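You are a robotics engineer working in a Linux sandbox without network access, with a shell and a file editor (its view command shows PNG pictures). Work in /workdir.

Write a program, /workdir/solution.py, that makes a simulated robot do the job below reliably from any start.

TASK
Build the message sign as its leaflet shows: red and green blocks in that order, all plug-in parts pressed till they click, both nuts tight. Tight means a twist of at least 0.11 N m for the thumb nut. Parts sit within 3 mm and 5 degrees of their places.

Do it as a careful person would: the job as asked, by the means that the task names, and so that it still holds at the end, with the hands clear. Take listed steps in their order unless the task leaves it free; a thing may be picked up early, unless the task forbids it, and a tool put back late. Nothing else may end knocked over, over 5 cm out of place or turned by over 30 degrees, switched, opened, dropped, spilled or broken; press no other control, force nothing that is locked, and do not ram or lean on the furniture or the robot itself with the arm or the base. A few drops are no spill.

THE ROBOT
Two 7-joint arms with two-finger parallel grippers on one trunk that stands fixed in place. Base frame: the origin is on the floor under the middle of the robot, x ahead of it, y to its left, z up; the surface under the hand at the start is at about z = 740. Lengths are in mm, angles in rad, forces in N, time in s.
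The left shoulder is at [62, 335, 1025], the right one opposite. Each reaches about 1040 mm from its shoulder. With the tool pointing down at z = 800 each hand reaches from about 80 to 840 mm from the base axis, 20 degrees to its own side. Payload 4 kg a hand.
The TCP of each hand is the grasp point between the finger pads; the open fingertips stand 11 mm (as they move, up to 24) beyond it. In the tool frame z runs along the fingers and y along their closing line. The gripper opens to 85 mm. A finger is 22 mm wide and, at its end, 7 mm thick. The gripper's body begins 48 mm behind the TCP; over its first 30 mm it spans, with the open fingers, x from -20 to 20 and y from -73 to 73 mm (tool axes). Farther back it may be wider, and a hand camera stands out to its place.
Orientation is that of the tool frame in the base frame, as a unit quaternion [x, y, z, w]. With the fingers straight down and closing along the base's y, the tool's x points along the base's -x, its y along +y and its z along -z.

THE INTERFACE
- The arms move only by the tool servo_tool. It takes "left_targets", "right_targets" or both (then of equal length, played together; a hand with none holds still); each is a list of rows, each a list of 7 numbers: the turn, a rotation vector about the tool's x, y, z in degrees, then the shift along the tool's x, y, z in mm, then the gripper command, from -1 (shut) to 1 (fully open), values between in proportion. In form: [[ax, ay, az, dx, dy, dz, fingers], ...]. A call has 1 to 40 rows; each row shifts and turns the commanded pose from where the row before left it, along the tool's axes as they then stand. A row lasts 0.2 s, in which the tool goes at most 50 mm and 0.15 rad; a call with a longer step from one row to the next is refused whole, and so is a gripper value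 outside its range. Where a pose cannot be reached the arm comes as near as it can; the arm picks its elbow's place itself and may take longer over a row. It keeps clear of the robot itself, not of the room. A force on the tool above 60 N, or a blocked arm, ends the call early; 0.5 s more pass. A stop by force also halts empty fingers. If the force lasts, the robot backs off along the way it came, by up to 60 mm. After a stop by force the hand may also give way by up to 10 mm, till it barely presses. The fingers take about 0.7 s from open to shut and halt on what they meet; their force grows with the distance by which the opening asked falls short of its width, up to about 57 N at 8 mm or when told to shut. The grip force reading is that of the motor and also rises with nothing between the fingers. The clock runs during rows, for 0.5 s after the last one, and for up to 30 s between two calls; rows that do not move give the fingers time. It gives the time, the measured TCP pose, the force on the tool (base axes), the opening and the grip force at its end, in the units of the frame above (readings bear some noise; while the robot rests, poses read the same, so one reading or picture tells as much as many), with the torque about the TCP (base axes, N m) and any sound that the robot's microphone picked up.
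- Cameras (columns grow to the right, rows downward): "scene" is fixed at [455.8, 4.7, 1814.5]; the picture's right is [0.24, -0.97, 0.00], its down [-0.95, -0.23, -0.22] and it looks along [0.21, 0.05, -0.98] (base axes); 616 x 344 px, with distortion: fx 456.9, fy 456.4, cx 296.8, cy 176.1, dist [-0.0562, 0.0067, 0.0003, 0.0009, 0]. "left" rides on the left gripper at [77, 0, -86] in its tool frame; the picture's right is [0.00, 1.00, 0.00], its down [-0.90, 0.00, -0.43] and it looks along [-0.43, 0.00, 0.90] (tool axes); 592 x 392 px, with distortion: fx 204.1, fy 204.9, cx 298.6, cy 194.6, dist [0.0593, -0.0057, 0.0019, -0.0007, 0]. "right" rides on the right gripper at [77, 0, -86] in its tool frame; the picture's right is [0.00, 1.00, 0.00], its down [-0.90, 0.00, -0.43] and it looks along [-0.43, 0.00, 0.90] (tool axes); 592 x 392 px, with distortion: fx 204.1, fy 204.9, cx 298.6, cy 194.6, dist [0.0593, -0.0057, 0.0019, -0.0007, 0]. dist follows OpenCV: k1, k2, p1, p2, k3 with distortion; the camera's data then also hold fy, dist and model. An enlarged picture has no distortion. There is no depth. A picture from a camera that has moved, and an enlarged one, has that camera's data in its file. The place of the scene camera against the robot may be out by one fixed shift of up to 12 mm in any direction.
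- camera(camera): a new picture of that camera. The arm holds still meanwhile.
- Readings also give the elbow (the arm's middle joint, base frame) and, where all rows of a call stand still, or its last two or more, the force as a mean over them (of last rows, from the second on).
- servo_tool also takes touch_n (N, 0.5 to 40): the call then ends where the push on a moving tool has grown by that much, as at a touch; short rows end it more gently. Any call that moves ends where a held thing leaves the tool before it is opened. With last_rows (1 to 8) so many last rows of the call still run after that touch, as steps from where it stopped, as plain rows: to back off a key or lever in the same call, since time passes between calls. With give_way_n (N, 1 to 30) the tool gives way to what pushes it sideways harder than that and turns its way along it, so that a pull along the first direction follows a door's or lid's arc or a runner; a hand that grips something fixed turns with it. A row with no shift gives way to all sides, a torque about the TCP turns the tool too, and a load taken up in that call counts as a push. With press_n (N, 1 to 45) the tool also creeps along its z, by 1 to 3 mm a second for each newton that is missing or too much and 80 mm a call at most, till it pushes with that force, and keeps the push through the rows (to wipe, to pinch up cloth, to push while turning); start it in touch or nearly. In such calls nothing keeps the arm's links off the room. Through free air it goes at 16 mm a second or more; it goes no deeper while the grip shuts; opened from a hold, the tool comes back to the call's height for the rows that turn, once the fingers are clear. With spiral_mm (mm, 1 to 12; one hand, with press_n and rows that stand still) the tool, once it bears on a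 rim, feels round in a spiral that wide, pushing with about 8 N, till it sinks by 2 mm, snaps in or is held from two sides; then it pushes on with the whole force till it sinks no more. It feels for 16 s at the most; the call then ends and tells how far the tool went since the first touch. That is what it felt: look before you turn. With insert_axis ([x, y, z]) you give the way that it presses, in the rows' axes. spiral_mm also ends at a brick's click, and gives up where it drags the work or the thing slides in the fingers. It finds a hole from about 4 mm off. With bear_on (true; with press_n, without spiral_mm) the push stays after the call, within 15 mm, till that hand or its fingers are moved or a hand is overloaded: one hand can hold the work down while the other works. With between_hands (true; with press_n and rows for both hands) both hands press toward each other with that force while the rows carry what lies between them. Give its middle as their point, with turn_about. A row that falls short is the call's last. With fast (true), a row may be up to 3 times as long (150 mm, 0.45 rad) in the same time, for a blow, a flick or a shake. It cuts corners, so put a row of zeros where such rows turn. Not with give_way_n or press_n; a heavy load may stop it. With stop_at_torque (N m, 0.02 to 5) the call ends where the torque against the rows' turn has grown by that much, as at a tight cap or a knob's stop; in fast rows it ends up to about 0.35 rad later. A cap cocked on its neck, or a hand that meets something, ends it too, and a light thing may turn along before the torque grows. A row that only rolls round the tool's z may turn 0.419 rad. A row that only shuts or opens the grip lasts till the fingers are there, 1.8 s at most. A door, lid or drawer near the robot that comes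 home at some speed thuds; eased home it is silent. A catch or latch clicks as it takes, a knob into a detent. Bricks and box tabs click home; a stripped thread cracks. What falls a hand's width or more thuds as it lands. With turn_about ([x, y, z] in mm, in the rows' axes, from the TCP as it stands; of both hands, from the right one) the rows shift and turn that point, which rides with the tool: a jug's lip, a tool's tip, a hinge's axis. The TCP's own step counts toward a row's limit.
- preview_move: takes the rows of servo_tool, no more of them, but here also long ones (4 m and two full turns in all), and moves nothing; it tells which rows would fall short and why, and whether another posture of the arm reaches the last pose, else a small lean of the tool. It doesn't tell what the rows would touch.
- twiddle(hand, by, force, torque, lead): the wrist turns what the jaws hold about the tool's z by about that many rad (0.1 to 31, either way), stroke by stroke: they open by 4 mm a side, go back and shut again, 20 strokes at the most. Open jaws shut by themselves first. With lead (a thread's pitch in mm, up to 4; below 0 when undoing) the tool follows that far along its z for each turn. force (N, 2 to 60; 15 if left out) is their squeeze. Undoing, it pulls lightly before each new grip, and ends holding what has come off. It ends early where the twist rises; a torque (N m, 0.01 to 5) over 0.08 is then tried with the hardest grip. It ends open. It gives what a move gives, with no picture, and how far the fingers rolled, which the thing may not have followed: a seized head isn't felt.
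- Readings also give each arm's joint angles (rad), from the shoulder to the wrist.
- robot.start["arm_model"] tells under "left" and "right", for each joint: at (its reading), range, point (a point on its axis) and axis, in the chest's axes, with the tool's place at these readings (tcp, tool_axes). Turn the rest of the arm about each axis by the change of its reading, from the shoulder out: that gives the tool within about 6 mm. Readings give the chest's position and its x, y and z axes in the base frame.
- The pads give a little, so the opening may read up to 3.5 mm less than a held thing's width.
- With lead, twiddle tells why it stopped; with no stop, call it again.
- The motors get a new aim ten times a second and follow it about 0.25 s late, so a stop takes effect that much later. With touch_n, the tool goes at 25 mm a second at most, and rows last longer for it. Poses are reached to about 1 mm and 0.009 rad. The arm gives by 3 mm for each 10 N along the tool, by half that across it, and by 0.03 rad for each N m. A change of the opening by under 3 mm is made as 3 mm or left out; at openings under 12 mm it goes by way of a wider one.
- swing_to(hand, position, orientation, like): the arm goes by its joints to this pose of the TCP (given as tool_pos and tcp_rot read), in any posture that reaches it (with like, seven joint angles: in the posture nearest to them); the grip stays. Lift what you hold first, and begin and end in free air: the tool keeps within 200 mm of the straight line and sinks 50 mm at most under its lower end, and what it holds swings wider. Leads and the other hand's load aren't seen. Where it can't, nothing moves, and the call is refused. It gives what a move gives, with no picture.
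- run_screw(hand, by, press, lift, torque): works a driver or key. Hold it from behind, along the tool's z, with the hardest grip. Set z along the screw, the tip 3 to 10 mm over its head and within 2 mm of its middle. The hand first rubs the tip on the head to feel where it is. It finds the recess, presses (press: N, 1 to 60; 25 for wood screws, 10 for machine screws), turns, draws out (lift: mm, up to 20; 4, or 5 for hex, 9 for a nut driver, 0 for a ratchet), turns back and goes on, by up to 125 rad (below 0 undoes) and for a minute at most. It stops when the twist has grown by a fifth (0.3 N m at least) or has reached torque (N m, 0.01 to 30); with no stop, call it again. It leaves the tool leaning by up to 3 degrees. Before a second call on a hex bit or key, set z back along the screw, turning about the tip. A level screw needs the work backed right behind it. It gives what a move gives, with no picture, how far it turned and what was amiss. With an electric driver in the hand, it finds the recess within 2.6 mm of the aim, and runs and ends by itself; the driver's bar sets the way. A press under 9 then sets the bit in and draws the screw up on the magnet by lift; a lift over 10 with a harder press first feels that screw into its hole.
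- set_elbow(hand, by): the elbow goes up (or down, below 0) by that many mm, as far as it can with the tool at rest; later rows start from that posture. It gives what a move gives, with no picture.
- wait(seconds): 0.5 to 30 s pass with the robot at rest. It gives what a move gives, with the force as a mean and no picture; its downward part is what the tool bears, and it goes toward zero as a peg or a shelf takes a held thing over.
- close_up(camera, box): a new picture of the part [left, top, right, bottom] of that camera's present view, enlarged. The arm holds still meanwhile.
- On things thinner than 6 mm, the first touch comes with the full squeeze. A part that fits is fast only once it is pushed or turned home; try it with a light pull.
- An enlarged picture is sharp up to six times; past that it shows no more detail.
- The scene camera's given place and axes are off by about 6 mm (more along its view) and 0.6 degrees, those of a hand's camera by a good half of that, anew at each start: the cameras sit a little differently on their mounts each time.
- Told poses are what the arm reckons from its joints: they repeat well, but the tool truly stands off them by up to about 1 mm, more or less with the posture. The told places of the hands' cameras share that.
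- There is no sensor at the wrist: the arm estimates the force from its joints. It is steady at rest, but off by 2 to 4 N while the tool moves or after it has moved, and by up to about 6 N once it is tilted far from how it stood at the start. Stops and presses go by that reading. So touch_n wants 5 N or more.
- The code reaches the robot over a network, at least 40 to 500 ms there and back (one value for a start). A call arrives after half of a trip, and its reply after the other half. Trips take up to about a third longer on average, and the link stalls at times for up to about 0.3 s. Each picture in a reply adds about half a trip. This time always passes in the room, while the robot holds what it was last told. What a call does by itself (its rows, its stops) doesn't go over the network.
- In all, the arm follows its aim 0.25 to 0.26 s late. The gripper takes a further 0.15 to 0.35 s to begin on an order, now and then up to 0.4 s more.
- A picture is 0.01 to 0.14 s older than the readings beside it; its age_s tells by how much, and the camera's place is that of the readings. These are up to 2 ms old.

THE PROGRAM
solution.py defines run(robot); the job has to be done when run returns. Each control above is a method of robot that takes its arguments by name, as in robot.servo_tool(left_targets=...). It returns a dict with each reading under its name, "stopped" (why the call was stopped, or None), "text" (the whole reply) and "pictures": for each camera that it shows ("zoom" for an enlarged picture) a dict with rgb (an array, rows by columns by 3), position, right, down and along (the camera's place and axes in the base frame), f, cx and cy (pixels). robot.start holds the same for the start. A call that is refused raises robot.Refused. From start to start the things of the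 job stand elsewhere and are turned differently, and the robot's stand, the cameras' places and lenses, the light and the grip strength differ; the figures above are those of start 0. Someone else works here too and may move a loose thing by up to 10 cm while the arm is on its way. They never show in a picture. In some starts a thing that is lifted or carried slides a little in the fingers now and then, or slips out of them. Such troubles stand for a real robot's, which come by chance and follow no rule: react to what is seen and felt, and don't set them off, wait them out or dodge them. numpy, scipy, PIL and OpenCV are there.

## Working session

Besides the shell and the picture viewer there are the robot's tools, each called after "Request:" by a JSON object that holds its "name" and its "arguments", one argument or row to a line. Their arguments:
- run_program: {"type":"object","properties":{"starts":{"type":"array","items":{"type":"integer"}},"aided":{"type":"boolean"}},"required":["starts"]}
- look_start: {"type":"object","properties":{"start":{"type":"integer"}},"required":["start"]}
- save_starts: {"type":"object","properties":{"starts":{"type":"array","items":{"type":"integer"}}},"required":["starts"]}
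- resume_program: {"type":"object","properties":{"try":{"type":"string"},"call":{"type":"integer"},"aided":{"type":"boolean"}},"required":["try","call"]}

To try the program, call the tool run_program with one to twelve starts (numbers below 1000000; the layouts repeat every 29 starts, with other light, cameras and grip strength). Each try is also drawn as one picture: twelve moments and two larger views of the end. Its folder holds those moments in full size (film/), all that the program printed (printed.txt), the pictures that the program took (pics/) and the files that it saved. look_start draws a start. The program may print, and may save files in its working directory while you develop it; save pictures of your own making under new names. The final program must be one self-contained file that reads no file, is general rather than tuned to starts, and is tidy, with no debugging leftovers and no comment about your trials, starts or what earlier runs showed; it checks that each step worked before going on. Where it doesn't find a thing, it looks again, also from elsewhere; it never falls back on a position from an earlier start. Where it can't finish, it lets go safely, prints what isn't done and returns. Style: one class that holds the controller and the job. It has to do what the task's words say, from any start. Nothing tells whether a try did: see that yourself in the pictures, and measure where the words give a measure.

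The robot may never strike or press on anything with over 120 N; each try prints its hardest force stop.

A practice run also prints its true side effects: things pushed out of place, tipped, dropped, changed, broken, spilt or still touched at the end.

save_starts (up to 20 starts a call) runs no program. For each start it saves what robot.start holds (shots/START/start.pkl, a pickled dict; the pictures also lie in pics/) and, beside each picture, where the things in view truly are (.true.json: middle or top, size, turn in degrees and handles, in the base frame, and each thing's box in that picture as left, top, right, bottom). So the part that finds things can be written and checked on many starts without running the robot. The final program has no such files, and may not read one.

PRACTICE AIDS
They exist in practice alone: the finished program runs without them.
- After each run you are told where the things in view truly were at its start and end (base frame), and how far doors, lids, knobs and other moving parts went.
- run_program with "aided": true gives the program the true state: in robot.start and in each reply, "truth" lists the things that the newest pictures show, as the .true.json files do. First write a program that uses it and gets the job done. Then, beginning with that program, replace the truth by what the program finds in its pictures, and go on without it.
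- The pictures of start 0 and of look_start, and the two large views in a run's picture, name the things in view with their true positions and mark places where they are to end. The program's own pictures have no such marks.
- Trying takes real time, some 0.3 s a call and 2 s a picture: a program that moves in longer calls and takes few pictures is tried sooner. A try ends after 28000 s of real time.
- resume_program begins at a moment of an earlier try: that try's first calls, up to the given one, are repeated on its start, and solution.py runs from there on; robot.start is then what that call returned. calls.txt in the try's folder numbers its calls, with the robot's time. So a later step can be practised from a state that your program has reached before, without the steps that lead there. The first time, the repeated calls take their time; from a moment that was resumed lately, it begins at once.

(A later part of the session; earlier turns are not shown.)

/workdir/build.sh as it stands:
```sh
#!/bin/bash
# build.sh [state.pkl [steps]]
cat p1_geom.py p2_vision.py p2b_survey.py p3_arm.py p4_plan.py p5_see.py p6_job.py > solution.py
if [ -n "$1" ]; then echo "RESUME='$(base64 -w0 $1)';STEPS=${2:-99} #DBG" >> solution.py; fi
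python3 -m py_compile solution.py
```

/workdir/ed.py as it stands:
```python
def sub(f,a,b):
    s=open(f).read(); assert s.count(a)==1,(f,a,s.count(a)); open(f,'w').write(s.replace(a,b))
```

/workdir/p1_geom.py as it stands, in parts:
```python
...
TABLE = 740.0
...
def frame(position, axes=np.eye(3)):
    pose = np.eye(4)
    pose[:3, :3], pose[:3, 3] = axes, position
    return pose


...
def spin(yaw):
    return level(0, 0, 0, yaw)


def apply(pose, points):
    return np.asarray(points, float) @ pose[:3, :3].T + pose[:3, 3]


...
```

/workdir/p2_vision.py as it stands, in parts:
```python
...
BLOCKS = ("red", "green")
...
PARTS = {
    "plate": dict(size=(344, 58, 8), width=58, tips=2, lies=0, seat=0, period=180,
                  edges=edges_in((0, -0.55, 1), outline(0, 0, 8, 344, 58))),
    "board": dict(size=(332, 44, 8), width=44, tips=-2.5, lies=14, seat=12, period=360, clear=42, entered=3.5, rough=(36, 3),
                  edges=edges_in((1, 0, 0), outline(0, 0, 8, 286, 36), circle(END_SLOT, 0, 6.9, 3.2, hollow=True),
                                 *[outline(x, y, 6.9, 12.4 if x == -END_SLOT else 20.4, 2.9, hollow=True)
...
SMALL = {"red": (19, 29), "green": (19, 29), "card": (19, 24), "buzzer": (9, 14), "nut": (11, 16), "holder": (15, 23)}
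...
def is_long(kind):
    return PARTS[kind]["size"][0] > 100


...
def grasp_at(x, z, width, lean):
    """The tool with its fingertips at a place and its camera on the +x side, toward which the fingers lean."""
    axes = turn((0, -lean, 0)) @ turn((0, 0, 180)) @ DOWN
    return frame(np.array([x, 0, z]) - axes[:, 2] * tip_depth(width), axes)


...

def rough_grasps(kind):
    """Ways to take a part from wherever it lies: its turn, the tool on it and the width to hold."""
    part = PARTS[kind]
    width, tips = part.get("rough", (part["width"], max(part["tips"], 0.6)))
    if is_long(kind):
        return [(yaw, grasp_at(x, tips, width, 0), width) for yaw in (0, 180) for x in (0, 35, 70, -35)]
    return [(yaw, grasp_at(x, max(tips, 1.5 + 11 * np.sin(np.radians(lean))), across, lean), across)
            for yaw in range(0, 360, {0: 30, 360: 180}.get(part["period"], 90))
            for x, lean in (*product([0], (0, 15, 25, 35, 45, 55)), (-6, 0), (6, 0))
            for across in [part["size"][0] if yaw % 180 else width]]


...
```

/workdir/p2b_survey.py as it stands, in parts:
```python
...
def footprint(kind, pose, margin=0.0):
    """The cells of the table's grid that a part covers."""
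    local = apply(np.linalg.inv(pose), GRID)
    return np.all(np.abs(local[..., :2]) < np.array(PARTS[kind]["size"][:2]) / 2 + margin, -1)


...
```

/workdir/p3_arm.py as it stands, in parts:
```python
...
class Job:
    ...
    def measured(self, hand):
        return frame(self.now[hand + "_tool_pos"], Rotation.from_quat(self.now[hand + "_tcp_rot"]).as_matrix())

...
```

```bash
cd /workdir && cat p4_plan.py p5_see.py
```

```text
    def cloud(self, *without):
        """Points on top of all that stands on the table."""
        placed = [(thing.kind, thing.pose) for thing in self.things if thing not in without]
        placed += [(kind, self.seat(kind, x)) for kind, x in self.built]
        return np.vstack([self.unknown] + [apply(pose, TOPS[kind]) for kind, pose in placed])

    def seat(self, kind, x, turned=0.0):
        return self.sign @ level(x, 0, PARTS[kind]["seat"], turned)

    def merit(self, hand, pose, opening, cloud):
        """How well a pose suits a hand: above zero if it is in reach and clear of things."""
        boxes, outward = hand_boxes(opening), np.radians(self.outward(hand, pose[:3, 3]))
        lowest = pose[2, 3] + min(pose[2, :3] @ middle - np.abs(pose[2, :3]) @ half for middle, half in boxes)
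        bent_back = pose[:2, 2] @ (np.cos(outward), np.sin(outward)) < -0.6
        if lowest < TABLE + 0.5 or bent_back or not self.reaches(hand, pose, 9):
            return -1.0
        room = clearance(cloud, pose, boxes) - 1
        ease = min(self.slack(hand, pose), 50) / 25 + 1 - abs(self.winding(hand, pose)) / 155
        return min(room, 7) + ease if room > 0 else -1.0

    def best_grasp(self, hand, pose, ways, cloud):
        """The best of some ways (the part's turn, the tool on it, the width to hold) to take a part, or None."""
        plans = []
        for (yaw, tool, width), (spare, cost) in product(ways, ((14, 0), (8, 0.5))):
            goal = pose @ spin(yaw) @ tool
            merit = self.merit(hand, goal, width + spare, cloud) - cost - max(lean_of(tool), lean_of(goal)) / 15
            plans.append(Grasp(merit, hand, yaw, tool, width, width + spare))
        return max((plan for plan in plans if plan.merit > -1), key=lambda plan: plan.merit, default=None)

    def plan_direct(self, kind, pose, x, cloud):
        """The best grasp with which one hand can both take a part and fit it, and the part's turn in the sign."""
        part, tool, plans = PARTS[kind], grasp_of(kind), []
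        for hand in HANDS:
            for turned in (0, 180) if kind != "nut" else range(0, 360, 30):
                fitting = self.seat(kind, x, turned) @ tool
                yaws = (0, 180) if part["period"] else range(0, 360, 15)
                if is_long(kind):
                    yaws = [turned + 180 * (kind != "board" and abs(wrap(yaw_of(pose) - yaw_of(self.sign))) > 90)]
                ease = self.merit(hand, fitting, part["width"] + 8, cloud if is_long(kind) else self.unknown)
                if ease > 0 and self.reaches(hand, fitting, 20) and (kind != "nut" or self.winding(hand, fitting) < 0):
                    grasp = self.best_grasp(hand, pose, [(yaw, tool, part["width"]) for yaw in yaws], cloud)
                    plans += [(grasp.merit + ease, grasp, turned)] if grasp else []
        return max(plans, key=lambda plan: plan[0], default=None)

    def free_places(self, thing, grasp, cloud):
        """Places on the bare mat where a hand can set a small part down, the roomiest first."""
        spots = level_grid((420, -480), (720, 480), TABLE, 12).reshape(-1, 3)
        room = cKDTree(cloud[:, :2]).query(spots[:, :2])[0] - BLOCK["width"] / 2
        yaws = [yaw_of(thing.pose) + grasp.yaw] if thing.kind == "holder" else (0, 90, -90)
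        order = np.argsort(np.linalg.norm(spots[:, :2] - (560, 0), axis=1) / 25 - np.minimum(room, 40))
        for spot, yaw in product(spots[order][room[order] > 10], yaws):
            if self.merit(grasp.hand, level(*spot, yaw) @ grasp.tool, grasp.opening, cloud) > 5:
                yield level(*spot, yaw)

    def plan_shift(self, thing, suits):
        """A grasp on a small part, leaning if need be, and a free place for it that suits."""
        cloud, ways = self.cloud(thing), rough_grasps(thing.kind)
        grasps = filter(None, (self.best_grasp(hand, thing.pose, ways, cloud) for hand in HANDS))
        for grasp in sorted(grasps, key=lambda grasp: -grasp.merit):
            for place in self.free_places(thing, grasp, cloud):
                if suits(place @ spin(-grasp.yaw), cloud):
                    return grasp, place
        return None

    def plan_return(self, thing):
        """A grasp with which a long part can be laid back where it was taken from, and that place."""
        cloud, home, grasps = self.cloud(thing), self.homes[thing.kind], []
        for hand in HANDS:
            ways = [way for way in rough_grasps(thing.kind) if self.best_grasp(hand, home, [way], cloud)]
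            grasps.append(self.best_grasp(hand, thing.pose, ways, cloud))
        grasp = max(filter(None, grasps), key=lambda grasp: grasp.merit, default=None)
        return grasp and (grasp, home @ spin(grasp.yaw))

    def plan_plate(self, cloud):
        """The nearest place for the plate where every seat is in easy reach and that leaves room to pull far parts
        nearer: the grasp (None if it can stay), the place, and the space that it needs."""
        plate, tool, pulls = self.plate, grasp_of("plate"), []
        loose = [thing for thing in self.things if thing.kind in SMALL]
        for thing in self.things:
            rest = PARTS[thing.kind]["lies"] and self.nearest("rest", thing.pose, self.things)
            if rest and not self.reaches(*self.outer_grasp(thing)):
                pull = self.plan_pull(thing, rest, self.cloud(thing, rest, plate, *loose))
                pulls += pull[-1] if pull else []
        seats = ((STUD, HANDS), (19, HANDS), (-19, HANDS), (-STUD, HANDS), (70, ["left"]), (-70, ["right"]))
        sign = np.vstack([TOPS[kind] + PARTS[kind]["seat"] * UP for kind in ("plate", "bezel")])

        def suits(pose, room, slack, space):
            return (all(max(self.slack(hand, pose @ frame((x, 0, 35), DOWN)) for hand in hands) > slack for x, hands in seats)
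                    and clearance(cloud, pose, SWEEP["plate"]) > room
                    and all(clearance(apply(pose, sign), *step) > room / 2 for step in space))

        if suits(plate.pose, 10, 30, pulls):
            return None, plate.pose, []
        shifts = sorted(product(range(0, -200, -10), range(-120, 121, 15)), key=np.linalg.norm)
        for demands, shift, yaw in product(((24, 40, pulls), (12, 30, pulls), (12, 50, []), (12, 30, [])), shifts, (90, 84, 96)):
            place = level(*(plate.pose[:2, 3] + shift), TABLE, yaw)
            if suits(place, *demands):
                for hand, end in (("left", 0), ("right", 180), ("left", 180), ("right", 0)):
                    grasp = self.best_grasp(hand, plate.pose, [(end, tool, 58)], cloud)
                    if grasp and self.merit(hand, place @ spin(end) @ tool, grasp.opening, cloud) > 0:
                        return grasp, place, [(place, SWEEP["plate"]), (place @ spin(end) @ tool, hand_boxes(72))]
        return None

    def outer_grasp(self, thing):
        """The hand on a long part's side of the sign, and the tool's pose on the part's outer half."""
        left = thing.pose[1, 3] > self.plate.pose[1, 3]
        return HANDS[not left], thing.pose @ spin(180 * (left != (thing.pose[1, 0] > 0))) @ grasp_of(thing.kind)

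    def rail_grasps(self, rest):
        """Ways to hold a rest by the near end of a rail, which stands out from under the part on it."""
        near = rest.pose @ spin(-90 if np.sin(np.radians(yaw_of(rest.pose))) > 0 else 90)
        for lean in (15, 22, 30):
            tilt = np.radians(lean)
            for y in (-RAIL, RAIL):
                tool = level(0, y, 0) @ grasp_at(-28.5 - 11 * np.cos(tilt), 1.5 + 11 * np.sin(tilt), 10, lean)
                for hand in HANDS:
                    if self.reaches(hand, near @ tool):
                        yield hand, np.linalg.inv(rest.pose) @ near @ tool

    def plan_pull(self, thing, rest, cloud):
        """The shortest pull on a rest, first aside and then nearer, that lets a hand take its part: the hand, its
        grasp, the corners of the way and the space that it needs."""
        taker, take = self.outer_grasp(thing)
        shifts = sorted(product(range(0, -160, -6), range(-90, 91, 15), [0]), key=np.linalg.norm)
        for room, shift in product((6, 3), np.array(shifts)):
            path = [rest.pose, shifted(rest.pose, shift * (0, 1, 0)), shifted(rest.pose, shift)]
            way = [first + share * (second - first) for first, second in zip(path, path[1:])
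                   for share in (0.25, 0.5, 0.75, 1) if distance(first, second)]
            space = [(shifted(take, shift), hand_boxes(68))] + [(pose, SWEEP["rest"]) for pose in way[::-1]]
            if self.reaches(taker, shifted(take, shift), 20) and all(clearance(cloud, *step) > room for step in space):
                for hand, tool in self.rail_grasps(rest):
                    holds = [(pose @ tool, hand_boxes(24)) for pose in (rest.pose, *way)]
                    if all(clearance(cloud, *step) > 4 and self.reaches(hand, step[0]) for step in holds):
                        return hand, tool, path, space + holds
        return None

    def scan(self):
        """Views of the whole table from above; each scan is taken from a little elsewhere."""
        x, y = ((625, 0), (570, -60), (610, 50))[self.surveys % 3]
        self.surveys += 1
        views = []
        for hand, yaw, places in (("right", 90, (-450, -280, -110, 20)), ("left", -90, (380, 210, 40))):
            for place in places:
                self.travel(hand, tool_pose((x, place + y, 1000), yaw, leaning(0, 8)))
                views.append(dict(self.shoot(hand, box=(0.12, 0, 0.88, 0.77)), hand=hand))
        return views

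    def take_stock(self, views, wanted):
        """Lists the wanted parts that the views show, and notes what else stands on the table."""
        views = [dict(view, pose=view["told"] @ self.fix[view["hand"]]) for view in views]
        maps = table_maps(views)
        things = [thing for thing in self.things if thing.kind == "rest" and (thing in self.pulled or "board" not in wanted)]
        taken = footprint("plate", self.sign, 4) if self.built else np.zeros(GRID.shape[:2], bool)
        if self.fallen in self.things and self.fallen.kind in SMALL:
            things.append(self.fallen)
            taken |= footprint(self.fallen.kind, self.fallen.pose, 8)
        for kind in ("surround", "plate", "board", "bezel", "window"):
            pose = find_long(kind, views, taken) if kind in wanted else None
            if pose is not None:
                things.append(Thing(kind, pose))
                taken |= footprint(kind, pose, 4)
                if PARTS[kind]["lies"] and not self.nearest("rest", pose, things):
                    things.append(Thing("rest", shifted(pose, -14 * UP)))
        for kind in SMALL:
            likeness = maps[kind] * ~taken
            for place in self.doubtful:
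                likeness[np.linalg.norm(GRID[..., :2] - place, axis=2) < 25] *= 0.5
            count = (wanted.count(kind) or kind == "holder") - sum(thing.kind == kind for thing in things)
            for place, _ in zip(peaks(likeness), range(count)):
                things.append(Thing(kind, level(*place, TABLE)))
                if PARTS[kind]["period"]:
                    above = min(views, key=lambda view: np.linalg.norm(view["pose"][:2, 3] - place))
                    things[-1].pose = search(OUTLINES[kind], [above], things[-1].pose, (14, 14), range(0, 180, 6), 1.0)[0]
                taken |= np.linalg.norm(GRID[..., :2] - place, axis=2) < SMALL[kind][0] + 4
        known = morph(taken, cv2.MORPH_DILATE, 11)
        for thing in things:
            known |= footprint(thing.kind, thing.pose, 14)
        self.things, self.unknown = things, unknown_things(maps, known)
        self.plate = next((thing for thing in things if thing.kind == "plate"), self.plate)
        print('stock',[(t.kind,*t.pose[:2,3].round().astype(int).tolist(),round(yaw_of(t.pose))) for t in things]) #DBG
        return maps

    @staticmethod
    def nearest(kind, pose, things):
        near = [thing for thing in things if thing.kind == kind and distance(thing.pose, pose) < 60]
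        return min(near, key=lambda thing: distance(thing.pose, pose), default=None)

    def read_leaflet(self, maps):
        """The order of the blocks, read from the leaflet that stands behind the parts."""
        back = self.unknown[self.unknown[:, 2] > TABLE + 15]
        paper = back[at_cells(maps["paper"], back) > 0.5]
        middle = np.median(paper[:, 1]) if len(paper) else 0.0
        foot = back[np.abs(back[:, 1] - middle) < 120, 0].min(initial=1000)
        for aside, span in ((-50, 340), (60, 300), (-140, 280), (0, 420)):
            hand = "left" if middle + aside > 0 else "right"
            point = np.array((foot + 40, middle + aside, TABLE + 45))
            self.travel(hand, self.viewpoint(hand, point, span, 180, 8, leaning(0, 55)))
            view = self.shoot(hand, box=(0.18, 0, 0.82, 0.62))
            order = read_strip(view, view["f"] / span)
            if order:
                return order
        raise Trouble("the leaflet could not be read")

    def is_free(self, hand, pose, cloud):
        surveyed = GRID[0, 0, 1] + 75 < pose[1, 3] < GRID[0, -1, 1] - 75
        return surveyed and self.reaches(hand, pose) and clearance(cloud, pose, hand_boxes(85)) > 15

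    def calibration_poses(self, hand, block):
        """Poses that show a block from all sides, leaning more where they are out of reach."""
        top, cloud, poses = block.pose[:3, 3] + 14 * UP, self.cloud(), []
        ahead = self.outward(hand, top)
        for roll, span, tilt, lean in CALIBRATION:
            options = [self.viewpoint(hand, top, span, 180 + ahead + roll, tilt, leaning(ahead, lean + more))
                       for more in (0, 8, 16, 24)]
            poses += [pose for pose in options if self.is_free(hand, pose, cloud)][:1]
        return poses

    def calibration_cost(self, hand, block):
        """Low for a block that can be seen from many sides and lies at a middling reach."""
        slack = self.slack(hand, block.pose @ grasp_of(block.kind))
        return abs(slack - 170) / 500 - len(self.calibration_poses(hand, block))

    def calibrate(self, hand, block):
        """Finds how the camera sits on its hand from views of one block from all sides."""
        part, views, marks, guess = PARTS[block.kind], [], [], block.pose
        dots = around((0, 0, 14), 17)
        for pose in self.calibration_poses(hand, block):
            self.travel(hand, pose)
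            view = self.shoot(hand, around(guess[:3, 3] + 14 * UP, 38))
            rough, _ = search(part, [view], guess, (18, 18), np.arange(0, 90, 3), 0.5)
            rough = level(*rough[:3, 3], yaw_of(guess) + wrap(yaw_of(rough) - yaw_of(guess), 90))
            pose, agree, _ = fit(part, [view], rough, (3, 3, 3, 2, 2, 3), spans=(1.0, 0.6, 0.4))
            if agree > 0.7:
                guess = guess if views else level(*pose[:2, 3], TABLE, yaw_of(pose))
                views.append(view)
                marks.append(project(view, apply(pose, dots)))
        if len(views) < 6:
            print('calib few',len(views)) #DBG
            return False

        def misses(x):
            fix, place = frame(x[:3], turn(x[3:6])), level(x[6], x[7], TABLE, x[8])
            return np.concatenate([(project(dict(view, pose=view["told"] @ fix), apply(place, dots)) - mark).ravel()
                                   * distance(view["told"], place) / view["f"]
                                   for view, mark in zip(views, marks)] + [x[:3] / 30, x[3:6] / 4])

        best = least_squares(misses, [0] * 6 + [*guess[:2, 3], yaw_of(guess)], loss="soft_l1", f_scale=0.3)
        print('calib',hand,len(views),best.x.round(2),np.abs(best.fun).max().round(2),best.fun.std().round(2)) #DBG
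        if np.percentile(np.abs(best.fun), 90) > 0.8:
            return False
        self.fix[hand] = frame(best.x[:3], turn(best.x[3:6]))
        return True

    def viewpoints(self, kind, pose, span, best_slant):
        """Free poses from which a part shows well, each from another side. A block is seen across a corner."""
        top, cloud, options = pose[:3, 3] + PARTS[kind]["size"][2] * UP, self.cloud(), []
        block = kind in BLOCKS
        for hand in HANDS:
            ahead = self.outward(hand, top)
            for lean, roll, tilt in product((0, 15, 30, 45), range(-120, 121, 15), (15, 34) if block else (15,)):
                tool = self.viewpoint(hand, top, span, 180 + ahead + roll, tilt, leaning(ahead, lean))
                eye = (tool @ self.mount[hand])[:3, 3] - top
                side = np.degrees(np.arctan2(eye[1], eye[0]))
                slant = np.degrees(np.arccos(eye[2] / np.linalg.norm(eye)))
                cost = abs(slant - best_slant) + lean / 8 + abs(roll) / 30 + distance(tool, self.aim[hand]) / 60
                if block:
                    cost += abs(wrap(side - yaw_of(pose) - 45, 90))
                if is_long(kind):
                    cost += abs(wrap(180 + ahead + roll - yaw_of(pose) - 90, 180)) / 2
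                options.append((cost, side, hand, tool))
        used = []
        for _, side, hand, tool in sorted(options, key=lambda option: option[0]):
            if len(used) < 3 and all(abs(wrap(side - other)) > 50 for other in used) and self.is_free(hand, tool, cloud):
                used.append(side)
                yield hand, tool

    def inspect(self, thing):
        """Looks closely at a part where it was last seen, and corrects its pose."""
        kind = thing.kind
        for hand, tool in self.viewpoints(kind, thing.pose, 270 if is_long(kind) else 185, 36 if kind in BLOCKS else 12):
            self.travel(hand, tool, 85)
            view = self.shoot(hand, apply(thing.pose, corners(kind, 32)))
            pose, shows = locate(kind, view, thing.pose, 24, 6 if is_long(kind) else PARTS[kind]["period"] / 2)
            if shows > PARTS[kind].get("shows", SHOWS):
                thing.pose = pose
                if kind == "board" and locate(kind, view, pose @ spin(180), 3, 0)[1] > shows + 0.03:
                    thing.pose = pose @ spin(180)
                if kind not in BLOCKS:
                    return
                labelled = by_label(view, pose)
                if labelled is not None:
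                    thing.pose = labelled
                    return
        self.doubtful.append(thing.pose[:2, 3])
        if kind in SMALL:
            self.fallen = thing
        raise Trouble(f"the {NAMES[kind]} is not where it was seen")

    def find_fallen(self, kind, spot):
        """Looks from three sides for a part that has fallen near a spot. Returns it as it lies, or None."""
        spot, views = level(*spot[:2, 3], TABLE, yaw_of(spot)), []
        for hand, tool in self.viewpoints(kind, spot, 320 if is_long(kind) else 270, 22):
            self.travel(hand, tool, 85)
            views.append(self.shoot(hand, apply(spot, corners(kind, STRAY))))
        others = [thing.pose for thing in self.things if thing.kind == kind]
        others += [self.seat(kind, x) for built, x in self.built if built == kind]

        def allowed(places):
            gaps = [np.linalg.norm(places[..., :2] - other[:2, 3], axis=2) for other in others]
            return np.min(gaps, 0, initial=np.inf) > 0.7 * PARTS[kind]["size"][0]

        if len(views) < 2:
            return None
        found = [(kind, *locate_askew(kind, views, spot, STRAY, allowed))]
        if kind == "buzzer":
            found += [("toppled", *locate("toppled", view, spot, STRAY, 180)) for view in views]
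        kind, pose, shows = max(found, key=lambda match: match[2])
        print('  FALLEN',kind,round(shows,2),pose[:3,3].round(1),round(yaw_of(pose),1),(pose[2,:2]*57.3).round(1),'spot',spot[:2,3].round()) #DBG
        if lies_level(kind, pose, 0):
            pose = level(*pose[:2, 3], TABLE, yaw_of(pose))
        return Thing(kind, pose) if shows > (0.75 if kind in BLOCKS else 0.55) else None

    def sign_model(self):
        """The edges that the sign shows as it now stands."""
        kinds = [kind for kind, _ in self.built]
        top = next((kind for kind in ("bezel", "surround", "board") if kind in kinds), "plate")
        part = PARTS[top]
        edges = edges_in((1, 0, -1), outline(0, 0, 24, 344, 58, 24)) if top == "surround" else part["edges"]
        edges = edges + part["seat"] * np.eye(9)[2]
        for kind, x in self.built:
            if top == "board" and not is_long(kind):
                own = PARTS[kind]["edges"][::7] + (x, 0, PARTS[kind]["seat"], *[0] * 6)
                edges = np.vstack([edges[np.abs(edges[:, 0] - x) > PARTS[kind]["size"][0] / 2], own])
        return dict(part, edges=edges, size=(*part["size"][:2], part["seat"] + part["size"][2]))

    def refit_sign(self, view):
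        """Corrects the sign's pose from a view, and tells whether it was there."""
        boxes = [body(kind, shifted(self.seat(kind, x), -UP)) for kind, x in self.built if not is_long(kind)]
        guess, views = level(*self.sign[:2, 3], TABLE, yaw_of(self.sign)), [dict(view, boxes=view["boxes"] + boxes)]
        near = fit(self.sign_model(), views, guess, (2, 2, 0.3, 0.1, 0.1, 0.3))
        far = fit(self.sign_model(), views, guess, (5, 5, 0.3, 0.1, 0.1, 1), spans=(5, 2.5, 1, 0.5))
        sign, agree, left = far if far[1] > near[1] + 0.1 else near
        print('  sign',round(agree,2),sign[:3,3].round(2),round(yaw_of(sign),2),left[:3].round(2)) #DBG
        if agree > 0.5:
            self.sign = sign
        return agree > 0.5

    def find_sign(self, hand):
        """Looks for the sign all round the place where it was."""
        kind = next((kind for kind in ("bezel", "surround") if (kind, 0) in self.built), "plate")
        outer = dict(PARTS[kind], edges=PARTS[kind]["edges"][:len(outline(0, 0, 0, 344, 58))])
        last = level(*self.sign[:2, 3], TABLE, yaw_of(self.sign))
        for aside in (0, 60, -60):
            spot = self.viewpoint(hand, last[:3, 3] + (0, aside, 0), 330, 180, 0, leaning(0, 15))
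            self.travel(hand, self.raised(hand, spot, 0))
            view = self.shoot(hand, apply(last, corners("plate", 130)))
            pose, shows = locate(kind, view, shifted(last, UP * PARTS[kind]["seat"]), 115, 20, outer)
            self.sign = level(*pose[:2, 3], TABLE, yaw_of(pose))
            if shows > 0.3 and self.refit_sign(view):
                return
        self.sign = last
        raise Trouble("the sign is not where it was")

    def note_hold(self, hand):
        """Measures how a part sits in the fingers while it still lies on the table, where its height is known."""
        kind, guess = self.held[hand].kind, self.measured(hand) @ self.hold[hand]
        view = self.shoot(hand, apply(guess, corners(kind, 12)))
        guess = view["tool"] @ self.hold[hand]
        pose, agree, _ = fit(PARTS[kind], [view], guess, (1.5, 0.5, 0.1, 0.2, 0.2, 0.5 if PARTS[kind]["period"] else 0.01))
        ch=np.linalg.inv(guess) @ pose; print('  taken',round(agree,2),ch[:3,3].round(2),turn_of(ch[:3,:3]).round(2)) #DBG
        if agree > 0.4:
            self.hold[hand] = np.linalg.inv(view["tool"]) @ pose
        self.taken = self.hold[hand]

    def note_slide(self, hand, also=np.empty((0, 3))):
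        """Measures how far the part has slid in the fingers. Returns the view, which also takes in some points, or
        None if the part is no longer held straight."""
        kind = self.held[hand].kind
        part, pose = PARTS[kind], self.measured(hand) @ self.hold[hand]
        view = self.shoot(hand, np.vstack([apply(pose, corners(kind, 12)), also]))
        doubt = (1, 0.5, 1, 0.5, 1, 0.4) if is_long(kind) else (0.2, 0.3, 2, 0.5, 0.7, 0.5 if part["period"] else 0.01)
        guess = view["tool"] @ self.taken
        fits = [(slid, *fit(part, [view], shifted(guess, -slid * UP), doubt)) for slid in (0, 3, 6, 9)]
        _, pose, agree, _ = max(fits, key=lambda found: found[2] - found[0] / 100)
        ch=np.linalg.inv(guess) @ pose; print('  held',round(agree,2),ch[:3,3].round(2),turn_of(ch[:3,:3]).round(2),[round(f[2],2) for f in fits]) #DBG
        if agree < (0.75 if kind in BLOCKS else 0.4):
            return None
        self.hold[hand] = np.linalg.inv(view["tool"]) @ pose
        return dict(view, boxes=view["boxes"] + [body(kind, pose)])

    def sight(self, hand, x):
        """Measures in one picture how the part is held and where the sign stands. Tells whether that was there."""
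        kind = self.held[hand].kind
        view = self.note_slide(hand, apply(self.sign, corners("plate", 8) if is_long(kind) else around((x, 0, 18), 60)))
        if not view:
            raise Trouble(f"the {NAMES[kind]} has shifted in the fingers")
        found = self.refit_sign(view)
        if found and kind == "nut":
            self.sign = shifted(self.sign, stud_offset(view, self.seat(kind, x)[:3, 3]))
        return found

    def check(self, hand, kind, x, turned):
        """Makes sure in a picture that a part sits in its place. A long part lies level at the height of its seat
        only with both studs through it, and so it also shows where the sign now stands."""
        yaw = 180 if is_long(kind) else yaw_and_lean(self.aim[hand])[0]
        for attempt, (span, tilt) in enumerate(((170, 25), (200, 10), (150, 32))):
            if attempt and not is_long(kind):
                self.find_sign(hand)
            seat = self.seat(kind, x)
            spot = self.viewpoint(hand, seat[:3, 3], span + 80 * is_long(kind), yaw, tilt, leaning(0, 15 * is_long(kind)))
            self.travel(hand, self.raised(hand, spot, 0), 85)
            view = self.shoot(hand, apply(seat, corners(kind, 30)))
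            if attempt and is_long(kind):
                seat = locate(kind, view, seat, 14, 5)[0]
            pose, agree, _ = fit(PARTS[kind], [view], seat, (2, 2, 2, 1, 1, 2), spans=(3, 2, 1, 0.5))
            miss = np.linalg.inv(seat) @ pose
            if is_long(kind):
                along = PARTS[kind]["edges"][:, 0]
                agree = min(agreement(PARTS[kind], [view], pose, end * along > 125) for end in (-1, 1))
            print('  CHECK',kind,round(agree,2),miss[:3,3].round(2),turn_of(miss[:3,:3]).round(2)) #DBG
            if agree > 0.5 and np.linalg.norm(miss[:3, 3]) < 3:
                if is_long(kind):
                    self.sign = level(*pose[:2, 3], TABLE, yaw_of(pose))
                return
        if is_long(kind):
            self.fallen = Thing(kind, self.seat(kind, x, turned - self.grasp.yaw))
        raise Trouble(f"the {NAMES[kind]} does not show in its place")
```

```bash
cd /workdir && cat p6_job.py
```

```text
    def pick(self, thing, grasp):
        """Takes a part up, after a last look at it from the hand."""
        kind, hand, tool = thing.kind, grasp.hand, spin(grasp.yaw) @ grasp.tool
        hover = thing.pose @ tool @ frame((0, 0, -130 if is_long(kind) else -65))
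        self.travel(hand, self.raised(hand, hover, 0), grasp.opening)
        if lies_level(kind, thing.pose, PARTS[kind]["lies"]):
            pose, shows = locate(kind, self.shoot(hand, apply(thing.pose, corners(kind, 20))), thing.pose, 8, 3)
            if shows < SHOWS:
                raise Trouble(f"the {NAMES[kind]} is no longer there")
            thing.pose = self.homes[kind] = pose
        goal = thing.pose @ tool
        self.move(hand, self.raised(hand, goal, goal[2, 3] + 22))
        self.move(hand, goal, step=5, touch_n=10)
        actual = np.linalg.inv(thing.pose @ spin(grasp.yaw)) @ self.measured(hand)
        print('pick',kind,hand,round(grasp.merit,1),round(lean_of(tool)),(actual-grasp.tool)[:3,3].round(1),self.now['stopped']) #DBG
        arrived = distance(actual, grasp.tool) < 3 and angle(actual, grasp.tool) < 4
        if not (arrived and -4.5 < self.grip(hand, 0) - grasp.width < 2):
            print('  gap',self.now[hand+'_finger_gap']) #DBG
            self.let_go(hand, grasp.opening)
            raise Trouble(f"the fingers missed the {NAMES[kind]}")
        self.things.remove(thing)
        self.held[hand], self.grasp, self.gap = thing, grasp, self.now[hand + "_finger_gap"]
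        self.hold[hand] = np.linalg.inv(frame(actual[:3, 3] * (1, 0, 1), grasp.tool[:3, :3]))
        self.note_hold(hand)
        self.move(hand, self.raised(hand, goal, goal[2, 3] + 22), step=12)

    def carry(self, hand, pose):
        """Takes the held part to a pose, and makes sure that it is still held."""
        self.travel(hand, pose @ np.linalg.inv(self.hold[hand]))
        if abs(self.now[hand + "_finger_gap"] - self.gap) > 3:
            self.lose(hand)

    def let_go(self, hand, opening):
        self.grip(hand, opening)
        self.held.pop(hand, None)
        self.rise(hand, self.aim[hand][2, 3] + 30)

    def put_down(self, place, new=True):
        """Sets the held part down, with its gripped sides as in the place given. At a new place it has to come to
        lie on the table itself."""
        hand = self.grasp.hand
        self.carry(hand, shifted(place, 25 * UP))
        self.note_slide(hand)
        thing, goal = self.held[hand], place @ np.linalg.inv(self.hold[hand])
        for push in (5, 8):
            self.move(hand, shifted(goal, -6 * UP), step=3, touch_n=push)
            landed = (self.measured(hand) - goal)[2, 3] < 3.5 and angle(self.measured(hand), goal) < 2
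            print('  put',thing.kind,(self.measured(hand) - goal)[2, 3].round(1),round(angle(self.measured(hand), goal),1)) #DBG
            if landed:
                break
        if new and not landed:
            raise Trouble(f"something lies where the {NAMES[thing.kind]} is to go")
        self.move(hand, shifted(self.aim[hand], UP))
        thing.pose = place @ spin(-self.grasp.yaw)
        self.things.append(thing)
        self.let_go(hand, self.gap + 10)

    def shift(self, thing, suits):
        """Sets a small part down at a place that suits, and a long one where it was taken from."""
        if lies_level(thing.kind, thing.pose, PARTS[thing.kind]["lies"]):
            self.inspect(thing)
        plan = self.plan_return(thing) if is_long(thing.kind) else self.plan_shift(thing, suits)
        if not plan:
            raise Trouble(f"the {NAMES[thing.kind]} cannot be taken where it lies")
        grasp, place = plan
        self.pick(thing, grasp)
        if thing.kind == "holder":
            self.borrowed = self.borrowed or (grasp, thing.pose)
        self.put_down(place)

    def retrieve(self):
        """Finds the part that has fallen and, unless it lies as it should, lays it so. A buzzer on its side is first
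        moved to where the hand can lean as far as it takes to stand it up."""
        self.things = [thing for thing in self.things if thing is not self.fallen]
        thing = self.find_fallen(self.fallen.kind.replace("toppled", "buzzer"), self.fallen.pose)
        if not thing:
            return
        self.things.append(thing)
        self.fallen, ways = thing, rough_grasps("buzzer")
        if thing.kind == "toppled":
            self.shift(thing, lambda pose, cloud: any(self.best_grasp(hand, pose @ TOPPLED, ways, cloud) for hand in HANDS))
            self.inspect(thing)
            thing.kind, thing.pose = "buzzer", thing.pose @ TOPPLED
        if not lies_level(thing.kind, thing.pose, PARTS[thing.kind]["lies"]):
            self.shift(thing, lambda pose, cloud: True)

    def with_room(self, planner, *without):
        """The planner's plan, for which small parts are moved out of its way if there is none without that."""
        small = [thing for thing in self.things if thing.kind in SMALL and (thing.kind != "holder" or self.built)]
        plan = planner(self.cloud(*without))
        if not plan:
            plan = planner(self.cloud(*without, *small))
            if not plan:
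                raise Trouble("there is no room to work")

            def room(kind, pose):
                return min([clearance(apply(pose, TOPS[kind]), *step) for step in plan[-1]], default=30)

            for thing in small:
                if room(thing.kind, thing.pose) < 8:
                    self.shift(thing, lambda pose, _: room(thing.kind, pose) > 25)
        return plan

    def drag(self, rest, hand, tool, path):
        """Slides a rest over the table through some poses by the end of a rail."""
        self.travel(hand, rest.pose @ tool @ frame((0, 0, -110)), 24)
        view = self.shoot(hand, apply(rest.pose, corners("rest", 25)))
        view["boxes"] += [body(thing.kind, thing.pose) for thing in self.things if PARTS[thing.kind]["lies"]]
        pose, shows = locate("rest", view, rest.pose, 14, 6)
        if shows < 0.3:
            raise Trouble("the rest is no longer there")
        rest.pose = pose
        self.move(hand, pose @ tool @ frame((0, 0, -25)))
        arrived = self.move(hand, pose @ tool, step=4, touch_n=8)
        print('drag',hand,arrived,(self.measured(hand)-pose@tool)[:3,3].round(1)) #DBG
        gripped = distance(self.measured(hand), pose @ tool) < 3 and 5 < self.grip(hand, 0) < 13
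        if gripped:
            self.move(hand, *(corner @ tool for corner in path), step=4, touch_n=15)
            print('   ',self.now['stopped'],self.now[hand+'_finger_gap'],self.now[hand+'_ft_force']) #DBG
            moved = self.measured(hand) @ np.linalg.inv(tool)
            rest.pose = level(*moved[:2, 3], TABLE, yaw_of(moved))
        self.grip(hand, 24)
        self.move(hand, self.aim[hand] @ frame((0, 0, -30)))
        if not gripped:
            raise Trouble("the fingers missed the rest")

    def pull_nearer(self, thing):
        rest, self.pulled_for = self.nearest("rest", thing.pose, self.things), thing.kind
        if not rest:
            raise Trouble(f"the {NAMES[thing.kind]} is out of reach")
        hand, tool, path, _ = self.with_room(lambda cloud: self.plan_pull(thing, rest, cloud), thing, rest)
        self.pulled.setdefault(rest, (hand, tool, path[1::-1]))
        on_rest = np.linalg.inv(rest.pose) @ thing.pose
        self.drag(rest, hand, tool, path[1:])
        thing.pose = rest.pose @ on_rest

    def tidy(self):
        """Brings back a rest that was pulled nearer, and the holder if it was in the way of that."""
        for rest, (hand, tool, path) in list(self.pulled.items()):
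            if distance(rest.pose, path[-1]) > 25 or self.borrowed:
                self.drag(rest, hand, tool, path)
            del self.pulled[rest]
        if self.borrowed:
            (grasp, home), holder = self.borrowed, self.choose("holder")
            self.inspect(holder)
            holder.pose = level(*holder.pose[:3, 3], yaw_of(home) + wrap(yaw_of(holder.pose) - yaw_of(home), 90))
            self.pick(holder, grasp)
            self.put_down(home @ spin(grasp.yaw))
            self.borrowed = None

    def choose(self, kind, rank=lambda thing: 0):
        thing = max((thing for thing in self.things if thing.kind == kind), key=rank, default=None)
        if not thing:
            raise Trouble(f"no {NAMES[kind]} is in sight")
        return thing

    def fetch(self, kind, x):
        """Takes up a part for a seat, having brought it nearer if need be. Returns the hand and the part's turn."""

        def plan(thing):
            return self.plan_direct(kind, thing.pose, x, self.cloud(thing))

        def rank(thing):
            return (plan(thing) or [0])[0] - abs(thing.pose[1, 3] - self.seat(kind, x)[1, 3]) / 100

        for _ in range(4):
            thing = self.choose(kind, rank)
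            if is_long(kind) or plan(thing):
                self.inspect(thing)
            if plan(thing):
                _, grasp, turned = plan(thing)
                self.pick(thing, grasp)
                return grasp.hand, turned
            if is_long(kind):
                self.pull_nearer(thing)
            else:
                self.shift(thing, lambda pose, cloud: self.plan_direct(kind, pose, x, cloud))
        raise Trouble(f"the {NAMES[kind]} cannot be brought within reach")

    def lower(self, hand, x, turned, aside):
        """Lines the held part up over its seat and lowers it. Tells whether it has entered."""
        kind = self.held[hand].kind
        clear = PARTS[kind]["clear"]
        hover = (-20, 0, 42) if kind != "nut" else (-30, 0, 25)
        if is_long(kind):
            hover = (0, 78 * np.sign(np.sin(np.radians(yaw_of(self.sign) + turned))), clear + 8)
        self.carry(hand, self.seat(kind, x, turned) @ frame(hover))
        if not self.sight(hand, x):
            self.find_sign(hand)
            return False
        home = self.seat(kind, x) @ level(*aside, 0, turned) @ np.linalg.inv(self.hold[hand])
        home = shifted(home @ self.hold[hand] @ level(*TEST.pop(0)) @ np.linalg.inv(self.hold[hand]),0) if TEST and is_long(kind) else home #DBG
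        self.move(hand, shifted(home, (clear + 14) * UP))
        self.settle(hand, shifted(home, clear * UP))
        return self.slide_on(hand, home) if is_long(kind) else self.feel_in(hand, home)

    def slide_on(self, hand, home):
        """Lowers a long part over both studs. Where it sticks, it is swayed about its lower end and along its
        length, and pushed on."""
        kind = self.held[hand].kind
        entered = PARTS[kind]["entered"]
        for push, sway in ((9, 0.7), (16, 1.2), (16, 0.7), (16, 0)):
            self.move(hand, shifted(home, (entered - 2.5) * UP), step=3, touch_n=push, in_touch=True)
            holes = apply(self.measured(hand) @ self.hold[hand], [(-STUD, 0, 0), (STUD, 0, 0)])
            heights = holes[:, 2] - self.seat(kind, 0)[2, 3]
            print('lower',kind,hand,(self.measured(hand)-home)[:3,3].round(2),bool(self.now['stopped']),False,'ends',heights.round(1),np.round(self.now[hand+'_torque'],2),self.now[hand+'_ft_force']) #DBG
            if (self.measured(hand) - home)[2, 3] < entered and heights.max() < entered + 3.5:
                return True
            if sway:
                pivot = level(*holes[heights.argmin()], yaw_of(self.sign))
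                lever = np.linalg.inv(pivot) @ shifted(self.aim[hand], -2.5 * UP)
                path = np.array(((0, 0), (0, 1), (3, 0), (0, -1), (-3, 0), (0, 1), (0, 0))) * sway
                self.move(hand, *(pivot @ level(along, 0, 0, yaw) @ lever for along, yaw in path), step=0.6, in_touch=True)
        return False

    def feel_in(self, hand, home):
        """Lowers a small part into its opening; if it stops on the rim, it feels for the opening in a spiral."""
        entered = PARTS[self.held[hand].kind]["entered"]
        self.move(hand, shifted(home, -UP), step=3, touch_n=6)
        for spirals in range(3):
            if spirals:
                self.move(hand, rest=3, press_n=8, spiral_mm=2.5)
            print('lower',self.held[hand].kind,hand,(self.measured(hand)-home)[:3,3].round(2),bool(self.now['stopped']),'snap' in self.heard, self.now['stopped'] if spirals else '') #DBG
            if (self.measured(hand) - home)[2, 3] < entered + 0.6 * spirals or "snap" in self.heard:
                return True
        return False

    def lay_plate(self):
        self.inspect(self.choose("plate"))
        grasp, place, _ = self.with_room(self.plan_plate, self.plate)
        if grasp:
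            self.pick(self.plate, grasp)
            self.put_down(place @ spin(grasp.yaw))
            self.inspect(self.plate)
        self.things.remove(self.plate)
        self.sign = self.plate.pose

    def press_home(self, hand):
        """Presses the held part harder and harder till it clicks, then eases off. Tells whether it clicked.
        The arm bends askew under load, so the aim yields to the sideways force to keep the push straight."""
        clicked, start = "snap" in self.heard, self.aim[hand]
        for force in (12, 22, 33, 45, 45, None, None, None):
            if clicked or not force and self.now["stopped"]:
                break
            straight = shifted(self.aim[hand], np.multiply(self.now[hand + "_ft_force"], (GIVE, GIVE, 0)))
            if force:
                self.move(hand, straight, rest=5, press_n=force)
            else:
                self.move(hand, shifted(straight, -2.5 * UP), rest=3, in_touch=True)
            clicked = "snap" in self.heard
            print('  press',force,clicked,self.now[hand+'_ft_force'][2],self.now[hand+'_ft_force'][:2],(self.measured(hand)-start)[:3,3].round(1)) #DBG
        self.move(hand, shifted(start, (self.aim[hand] - start)[2, 3] * UP), rest=5, press_n=2)
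        return clicked or "snap" in self.heard

    def tighten(self, hand):
        """Starts the held nut on its thread under a light push, then turns it down till the twist has risen to a
        safe margin above tight. Tells whether it has."""
        nut, tool = self.aim[hand] @ self.hold[hand], np.linalg.inv(self.hold[hand])
        self.move(hand, *(nut @ spin(-yaw) @ tool for yaw in range(30, 151, 30)), press_n=5)
        print('  thread',(self.measured(hand) @ self.hold[hand])[2,3].round(2)-780,self.now[hand+'_ft_force'],notes(self.heard)) #DBG
        for _ in range(5):
            self.now = self.robot.twiddle(hand=hand, by=31, lead=PITCH, torque=TWIST)
            self.aim[hand] = self.measured(hand)
            self.touched.update(HANDS)
            print('  tw',self.measured(hand)[:3,3],self.now[hand+'_ft_force'],notes(self.now['text'])[1:]) #DBG
            if "nothing" in self.now["text"] or "torque asked for" in self.now["text"]:
                break
        return "torque asked for" in self.now["text"]

    def install(self, kind, x):
        """Fits a part: a long one over the studs, a nut on its stud, and any other into the board."""
        hand, turned = self.fetch(kind, x)
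        away = np.array((-0.3 * (kind in BLOCKS), 0))
        for aside in away + RETRIES:
            if self.lower(hand, x, turned, aside) and (kind not in PLUG_IN or self.press_home(hand)):
                break
            self.move(hand, shifted(self.aim[hand], 15 * UP), step=4)
        else:
            raise Trouble(f"the {NAMES[kind]} does not go in")
        loose = kind == "nut" and not self.tighten(hand)
        self.let_go(hand, PARTS[kind]["width"] + 10)
        if loose:
            raise Trouble("the thumb nut does not get tight")
        if kind not in PLUG_IN:
            self.check(hand, kind, x, turned)

    def empty_hands(self):
        """Puts a part that is still held back where it was taken from."""
        for hand, thing in list(self.held.items()):
            self.gap = self.grip(hand, 0)
            if self.gap < 3:
                self.let_go(hand, 85)
            else:
                self.put_down(thing.pose @ spin(self.grasp.yaw), new=False)

    def prepare(self):
        """Surveys the table, reads the leaflet, lists the steps of the build and calibrates both cameras."""
        for hand in ("right", "left"):
            self.park(hand)
        views = self.scan()
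        order = self.read_leaflet(self.take_stock(views, [*NAMES]))
        print("Blocks from left to right:", ", ".join(order))
        self.steps = [("plate", 0), ("board", 0), *zip(order, SLOTS), ("buzzer", END_SLOT), ("card", -END_SLOT),
                      ("surround", 0), ("window", 0), ("bezel", 0), ("nut", STUD), ("nut", -STUD)]
        self.take_stock(views, self.wanted())
        for hand in ("right", "left"):
            blocks = sorted((thing for thing in self.things if thing.kind in BLOCKS),
                            key=lambda block: self.calibration_cost(hand, block))
            if not any(self.calibrate(hand, block) for block in blocks[:4]):
                raise Trouble(f"the {hand} camera could not be calibrated")
        self.take_stock(views, self.wanted())

    def wanted(self):
        return [kind for kind, _ in self.steps[len(self.built):]]

    def next_step(self):
        kind, x = self.steps[len(self.built)]
        self.snapshot(self.steps[len(self.built):]) #DBG
        if kind == "plate":
            self.lay_plate()
        else:
            if self.pulled_for != kind:
                self.tidy()
            self.install(kind, x)
        self.built.append((kind, x))

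    def look_again(self):
        self.empty_hands()
        if self.fallen:
            self.persist(self.retrieve, self.empty_hands, 3)
            self.empty_hands()
        self.take_stock(self.scan(), self.wanted())
        self.fallen = None

    def persist(self, action, remedy=None, attempts=6):
        """Tries an action a few times, with a remedy after each trouble. Tells whether it worked."""
        for attempt in range(attempts):
            try:
                if attempt and remedy:
                    remedy()
                action()
                return True
            except (Trouble, self.robot.Refused) as trouble:
                print(f"Trouble: {trouble}.")
        return False

    def run(self):
        working = self.persist(self.prepare)
        while working and self.wanted():
            working = self.persist(self.next_step, self.look_again)
        self.persist(self.empty_hands)
        for hand in HANDS:
            self.park(hand)
        undone = ", ".join(NAMES[kind] for kind in self.wanted()) or "the whole sign"
        print("The sign is built." if working else f"Stopped. Not fitted: {undone}.")

    def snapshot(self, left): #DBG
        import pickle; print('== step',left[0][0],round(left[0][1]),'t',round(self.now['clock']),'call',self.robot.count) #DBG
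        pickle.dump(({k:v for k,v in self.__dict__.items() if k not in('fallen','prepare','borrowed','grasp','robot','now','things','plate','pulled','held')},[(t.kind,t.pose,self.pulled.get(t)) for t in self.things],self.plate.pose,left),open(f'state_{self.robot.count}.pkl','wb')) #DBG


import builtins #DBG
def print(*a,**k): #DBG
    with open('log.txt','a') as f: builtins.print(*a,**k,file=f) #DBG
    if str(a[0]).startswith(('Trouble','Stopped','The sign','SHORT','refused')): builtins.print(*a,**k) #DBG
class Counted: #DBG
    def __init__(s,r): s.r=r; s.count=0 #DBG
    def __getattr__(s,k): #DBG
        v=getattr(s.r,k) #DBG
        if k in('start','Refused'): return v #DBG
        def f(**a): s.count+=1; r=v(**a); s.truth=r.get('truth') or getattr(s.r,'truth',None); return r #DBG
        return f #DBG
def run(robot):
    np.set_printoptions(suppress=True,precision=2,linewidth=170); robot=Counted(robot) #DBG
    if RESUME: return resume(robot) #DBG
    Job(robot).run()
RESUME=None;TEST=[] #DBG
def resume(robot): #DBG
    import pickle,base64; d,things,plate,left=pickle.loads(base64.b64decode(RESUME)); j=Job.__new__(Job); j.__dict__.update(d); j.robot=robot; j.now=robot.start; j.held={}; j.pulled={}; j.homes={}; j.fallen=None; j.borrowed=None; j.pulled_for=None #DBG
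    j.things=[Thing(k,p) for k,p,_ in things]; j.pulled={t:q[2] for t,q in zip(j.things,things) if q[2]}; j.plate=next((t for t in j.things if t.kind=='plate'),Thing('plate',plate)) #DBG
    j.steps=j.built+left[:STEPS]; j.prepare=lambda: None; j.run() #DBG
```

```bash
cd /workdir && cat > tmp/e1.py <<'EOF'
from ed import sub
sub('p2_vision.py','''def rough_grasps(kind):
    """Ways to take a part from wherever it lies: its turn, the tool on it and the width to hold."""
    part = PARTS[kind]
    width, tips = part.get("rough", (part["width"], max(part["tips"], 0.6)))
    if is_long(kind):
        return [(yaw, grasp_at(x, tips, width, 0), width) for yaw in (0, 180) for x in (0, 35, 70, -35)]
''','''def rough_grasps(kind, pose):
    """Ways to take a part from wherever it lies: its turn, the tool on it and the width to hold."""
    part = PARTS[kind]
    width, tips = part.get("rough", (part["width"], part["tips"]))
    if is_long(kind):
        return [(yaw, grasp_at(x, max(tips, TABLE + 0.8 - low), width, 0), width)
                for yaw in (0, 180) for x in (0, 35, 70, -35)
                for low in [apply(pose @ spin(yaw), [(x, -width / 2, 0), (x, width / 2, 0)])[:, 2].min()]]
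''')
sub('p4_plan.py','rough_grasps(thing.kind)\n','rough_grasps(thing.kind, thing.pose)\n')
sub('p4_plan.py','in rough_grasps(thing.kind) if','in rough_grasps(thing.kind, thing.pose) if')
sub('p6_job.py','rough_grasps("buzzer")','rough_grasps("buzzer", thing.pose)')
sub('p5_see.py','''        if kind in SMALL:
            self.fallen = thing
        raise''','''        self.fallen = thing
        raise''')
sub('p5_see.py','(0.75 if kind in BLOCKS else 0.55)','(0.75 if kind in BLOCKS else 0.67 if is_long(kind) else 0.55)')
sub('p5_see.py','''                taken |= footprint(kind, pose, 4)
''','''                self.homes.setdefault(kind, pose)
                taken |= footprint(kind, pose, 4)
''')
sub('p6_job.py','''        self.hold[hand] = np.linalg.inv(frame(actual[:3, 3] * (1, 0, 1), grasp.tool[:3, :3]))
''','''        actual = np.linalg.inv(thing.pose @ spin(grasp.yaw)) @ self.measured(hand)
        self.hold[hand] = np.linalg.inv(frame(actual[:3, 3] * (1, 0, 1), grasp.tool[:3, :3]))
''')
EOF
PYTHONPATH=. python3 tmp/e1.py && ./build.sh && grep -n "taken" runs/053*/log.txt | head -40
```

```text
runs/053_start103/log.txt:14:  taken 0.98 [-0.67  0.71 -0.01] [-0.01  0.03 -0.17]
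runs/053_start103/log.txt:24:  taken 1.0 [ 0.47 -0.09 -0.03] [ 0.1  -0.07 -0.03]
runs/053_start103/log.txt:41:  taken 1.0 [ 0.69 -0.1  -0.25] [ 0.12 -0.08 -0.07]
runs/053_start103/log.txt:54:  taken 1.0 [ 0.47 -0.1  -0.05] [-0.05 -0.05  0.  ]
runs/053_start103/log.txt:67:  taken 1.0 [-0.18  0.38 -0.03] [ 0.02  0.06 -0.1 ]
runs/053_start103/log.txt:81:  taken 1.0 [-0.73  0.35  0.1 ] [-0.25  0.08 -0.18]
runs/053_start103/log.txt:93:  taken 1.0 [ 0.33 -0.08  0.05] [ 0.18  0.15 -0.05]
runs/053_start103/log.txt:99:  taken 1.0 [ 0.45  0.39 -0.25] [-0.01 -0.18 -0.07]
runs/053_start103/log.txt:111:  taken 0.79 [-0.88  0.46  0.  ] [-0.08 -0.08 -0.  ]
runs/053_start103/log.txt:121:  taken 0.72 [-0.53 -0.   -0.01] [0.   0.02 0.05]
runs/053_start103/log.txt:132:  taken 1.0 [-0.22  0.27 -0.  ] [0.   0.03 0.2 ]
runs/053_start103/log.txt:141:  taken 1.0 [ 0.45  0.03 -0.  ] [-0.    0.02 -0.02]
runs/053_start103/log.txt:154:  taken 0.99 [ 0.23 -0.1  -0.  ] [-0.01  0.03  0.2 ]
runs/053_start103/log.txt:163:  taken 0.78 [0.   0.13 0.  ] [0.   0.01 0.12]
runs/053_start103/log.txt:174:  taken 0.86 [-0.64  0.21 -0.02] [-0.  0.  0.]
runs/053_start103/log.txt:188:  taken 0.73 [-0.6   0.32 -0.02] [-0.01  0.01  0.  ]
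runs/053_start112/log.txt:11:  taken 0.68 [ 0.    0.13 -0.  ] [0.   0.01 0.28]
runs/053_start112/log.txt:20:  taken 0.95 [-0.34  0.2  -0.01] [-0.    0.03  0.01]
runs/053_start112/log.txt:31:  taken 1.0 [ 0.81  0.08 -0.24] [ 0.14 -0.17 -0.32]
runs/053_start112/log.txt:44:  taken 1.0 [ 1.03  0.08 -0.34] [ 0.15 -0.31 -0.29]
runs/053_start112/log.txt:56:  taken 1.0 [ 0.46  0.08 -0.16] [ 0.06 -0.06 -0.27]
runs/053_start112/log.txt:67:  taken 1.0 [ 0.27  0.02 -0.15] [0.22 0.   0.07]
runs/053_start112/log.txt:79:  taken 1.0 [ 0.76  0.01 -0.21] [ 0.05 -0.08  0.13]
runs/053_start112/log.txt:101:  taken 1.0 [ 0.75  0.03 -0.26] [ 0.07 -0.19  0.19]
runs/053_start112/log.txt:107:  taken 1.0 [ 0.57  0.01 -0.22] [ 0.09 -0.03  0.1 ]
runs/053_start112/log.txt:119:  taken 1.0 [ 0.47  0.07 -0.3 ] [ 0.03 -0.28 -0.28]
runs/053_start112/log.txt:125:  taken 1.0 [ 1.16  0.04 -0.28] [ 0.08 -0.21  0.08]
runs/053_start112/log.txt:135:  taken 0.78 [ 0.28  0.23 -0.01] [-0.02 -0.09  0.  ]
runs/053_start114/log.txt:11:  taken 0.78 [ 0.02  0.1  -0.  ] [0.   0.01 0.08]
runs/053_start114/log.txt:20:  taken 0.92 [ 0.03 -0.14 -0.  ] [ 0.    0.01 -0.03]
runs/053_start114/log.txt:30:  taken 1.0 [-0.23 -0.28 -0.24] [-0.13 -0.14 -0.14]
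runs/053_start114/log.txt:43:  taken 1.0 [ 0.4  -0.25  0.2 ] [ 0.09  0.23 -0.06]
runs/053_start114/log.txt:55:  taken 1.0 [ 0.44 -0.23  0.04] [ 0.16  0.13 -0.01]
runs/053_start114/log.txt:68:  taken 1.0 [ 0.74 -0.25 -0.2 ] [-0.01 -0.11 -0.03]
runs/053_start114/log.txt:74:Trouble: the green block cannot be taken where it lies.
runs/053_start114/log.txt:85:  taken 1.0 [ 0.59 -0.22  0.13] [ 0.3   0.13 -0.03]
runs/053_start114/log.txt:97:  taken 1.0 [ 0.53 -0.24 -0.14] [ 0.18 -0.07 -0.15]
runs/053_start114/log.txt:111:  taken 1.0 [ 0.37 -0.29 -0.11] [-0.36  0.01 -0.09]
runs/053_start114/log.txt:122:  taken 0.82 [ 0.61 -0.07 -0.01] [-0.03 -0.1   0.  ]
runs/053_start114/log.txt:127:  taken 0.89 [ 0.15 -0.28 -0.  ] [ 0.06 -0.15 -0.  ]
```

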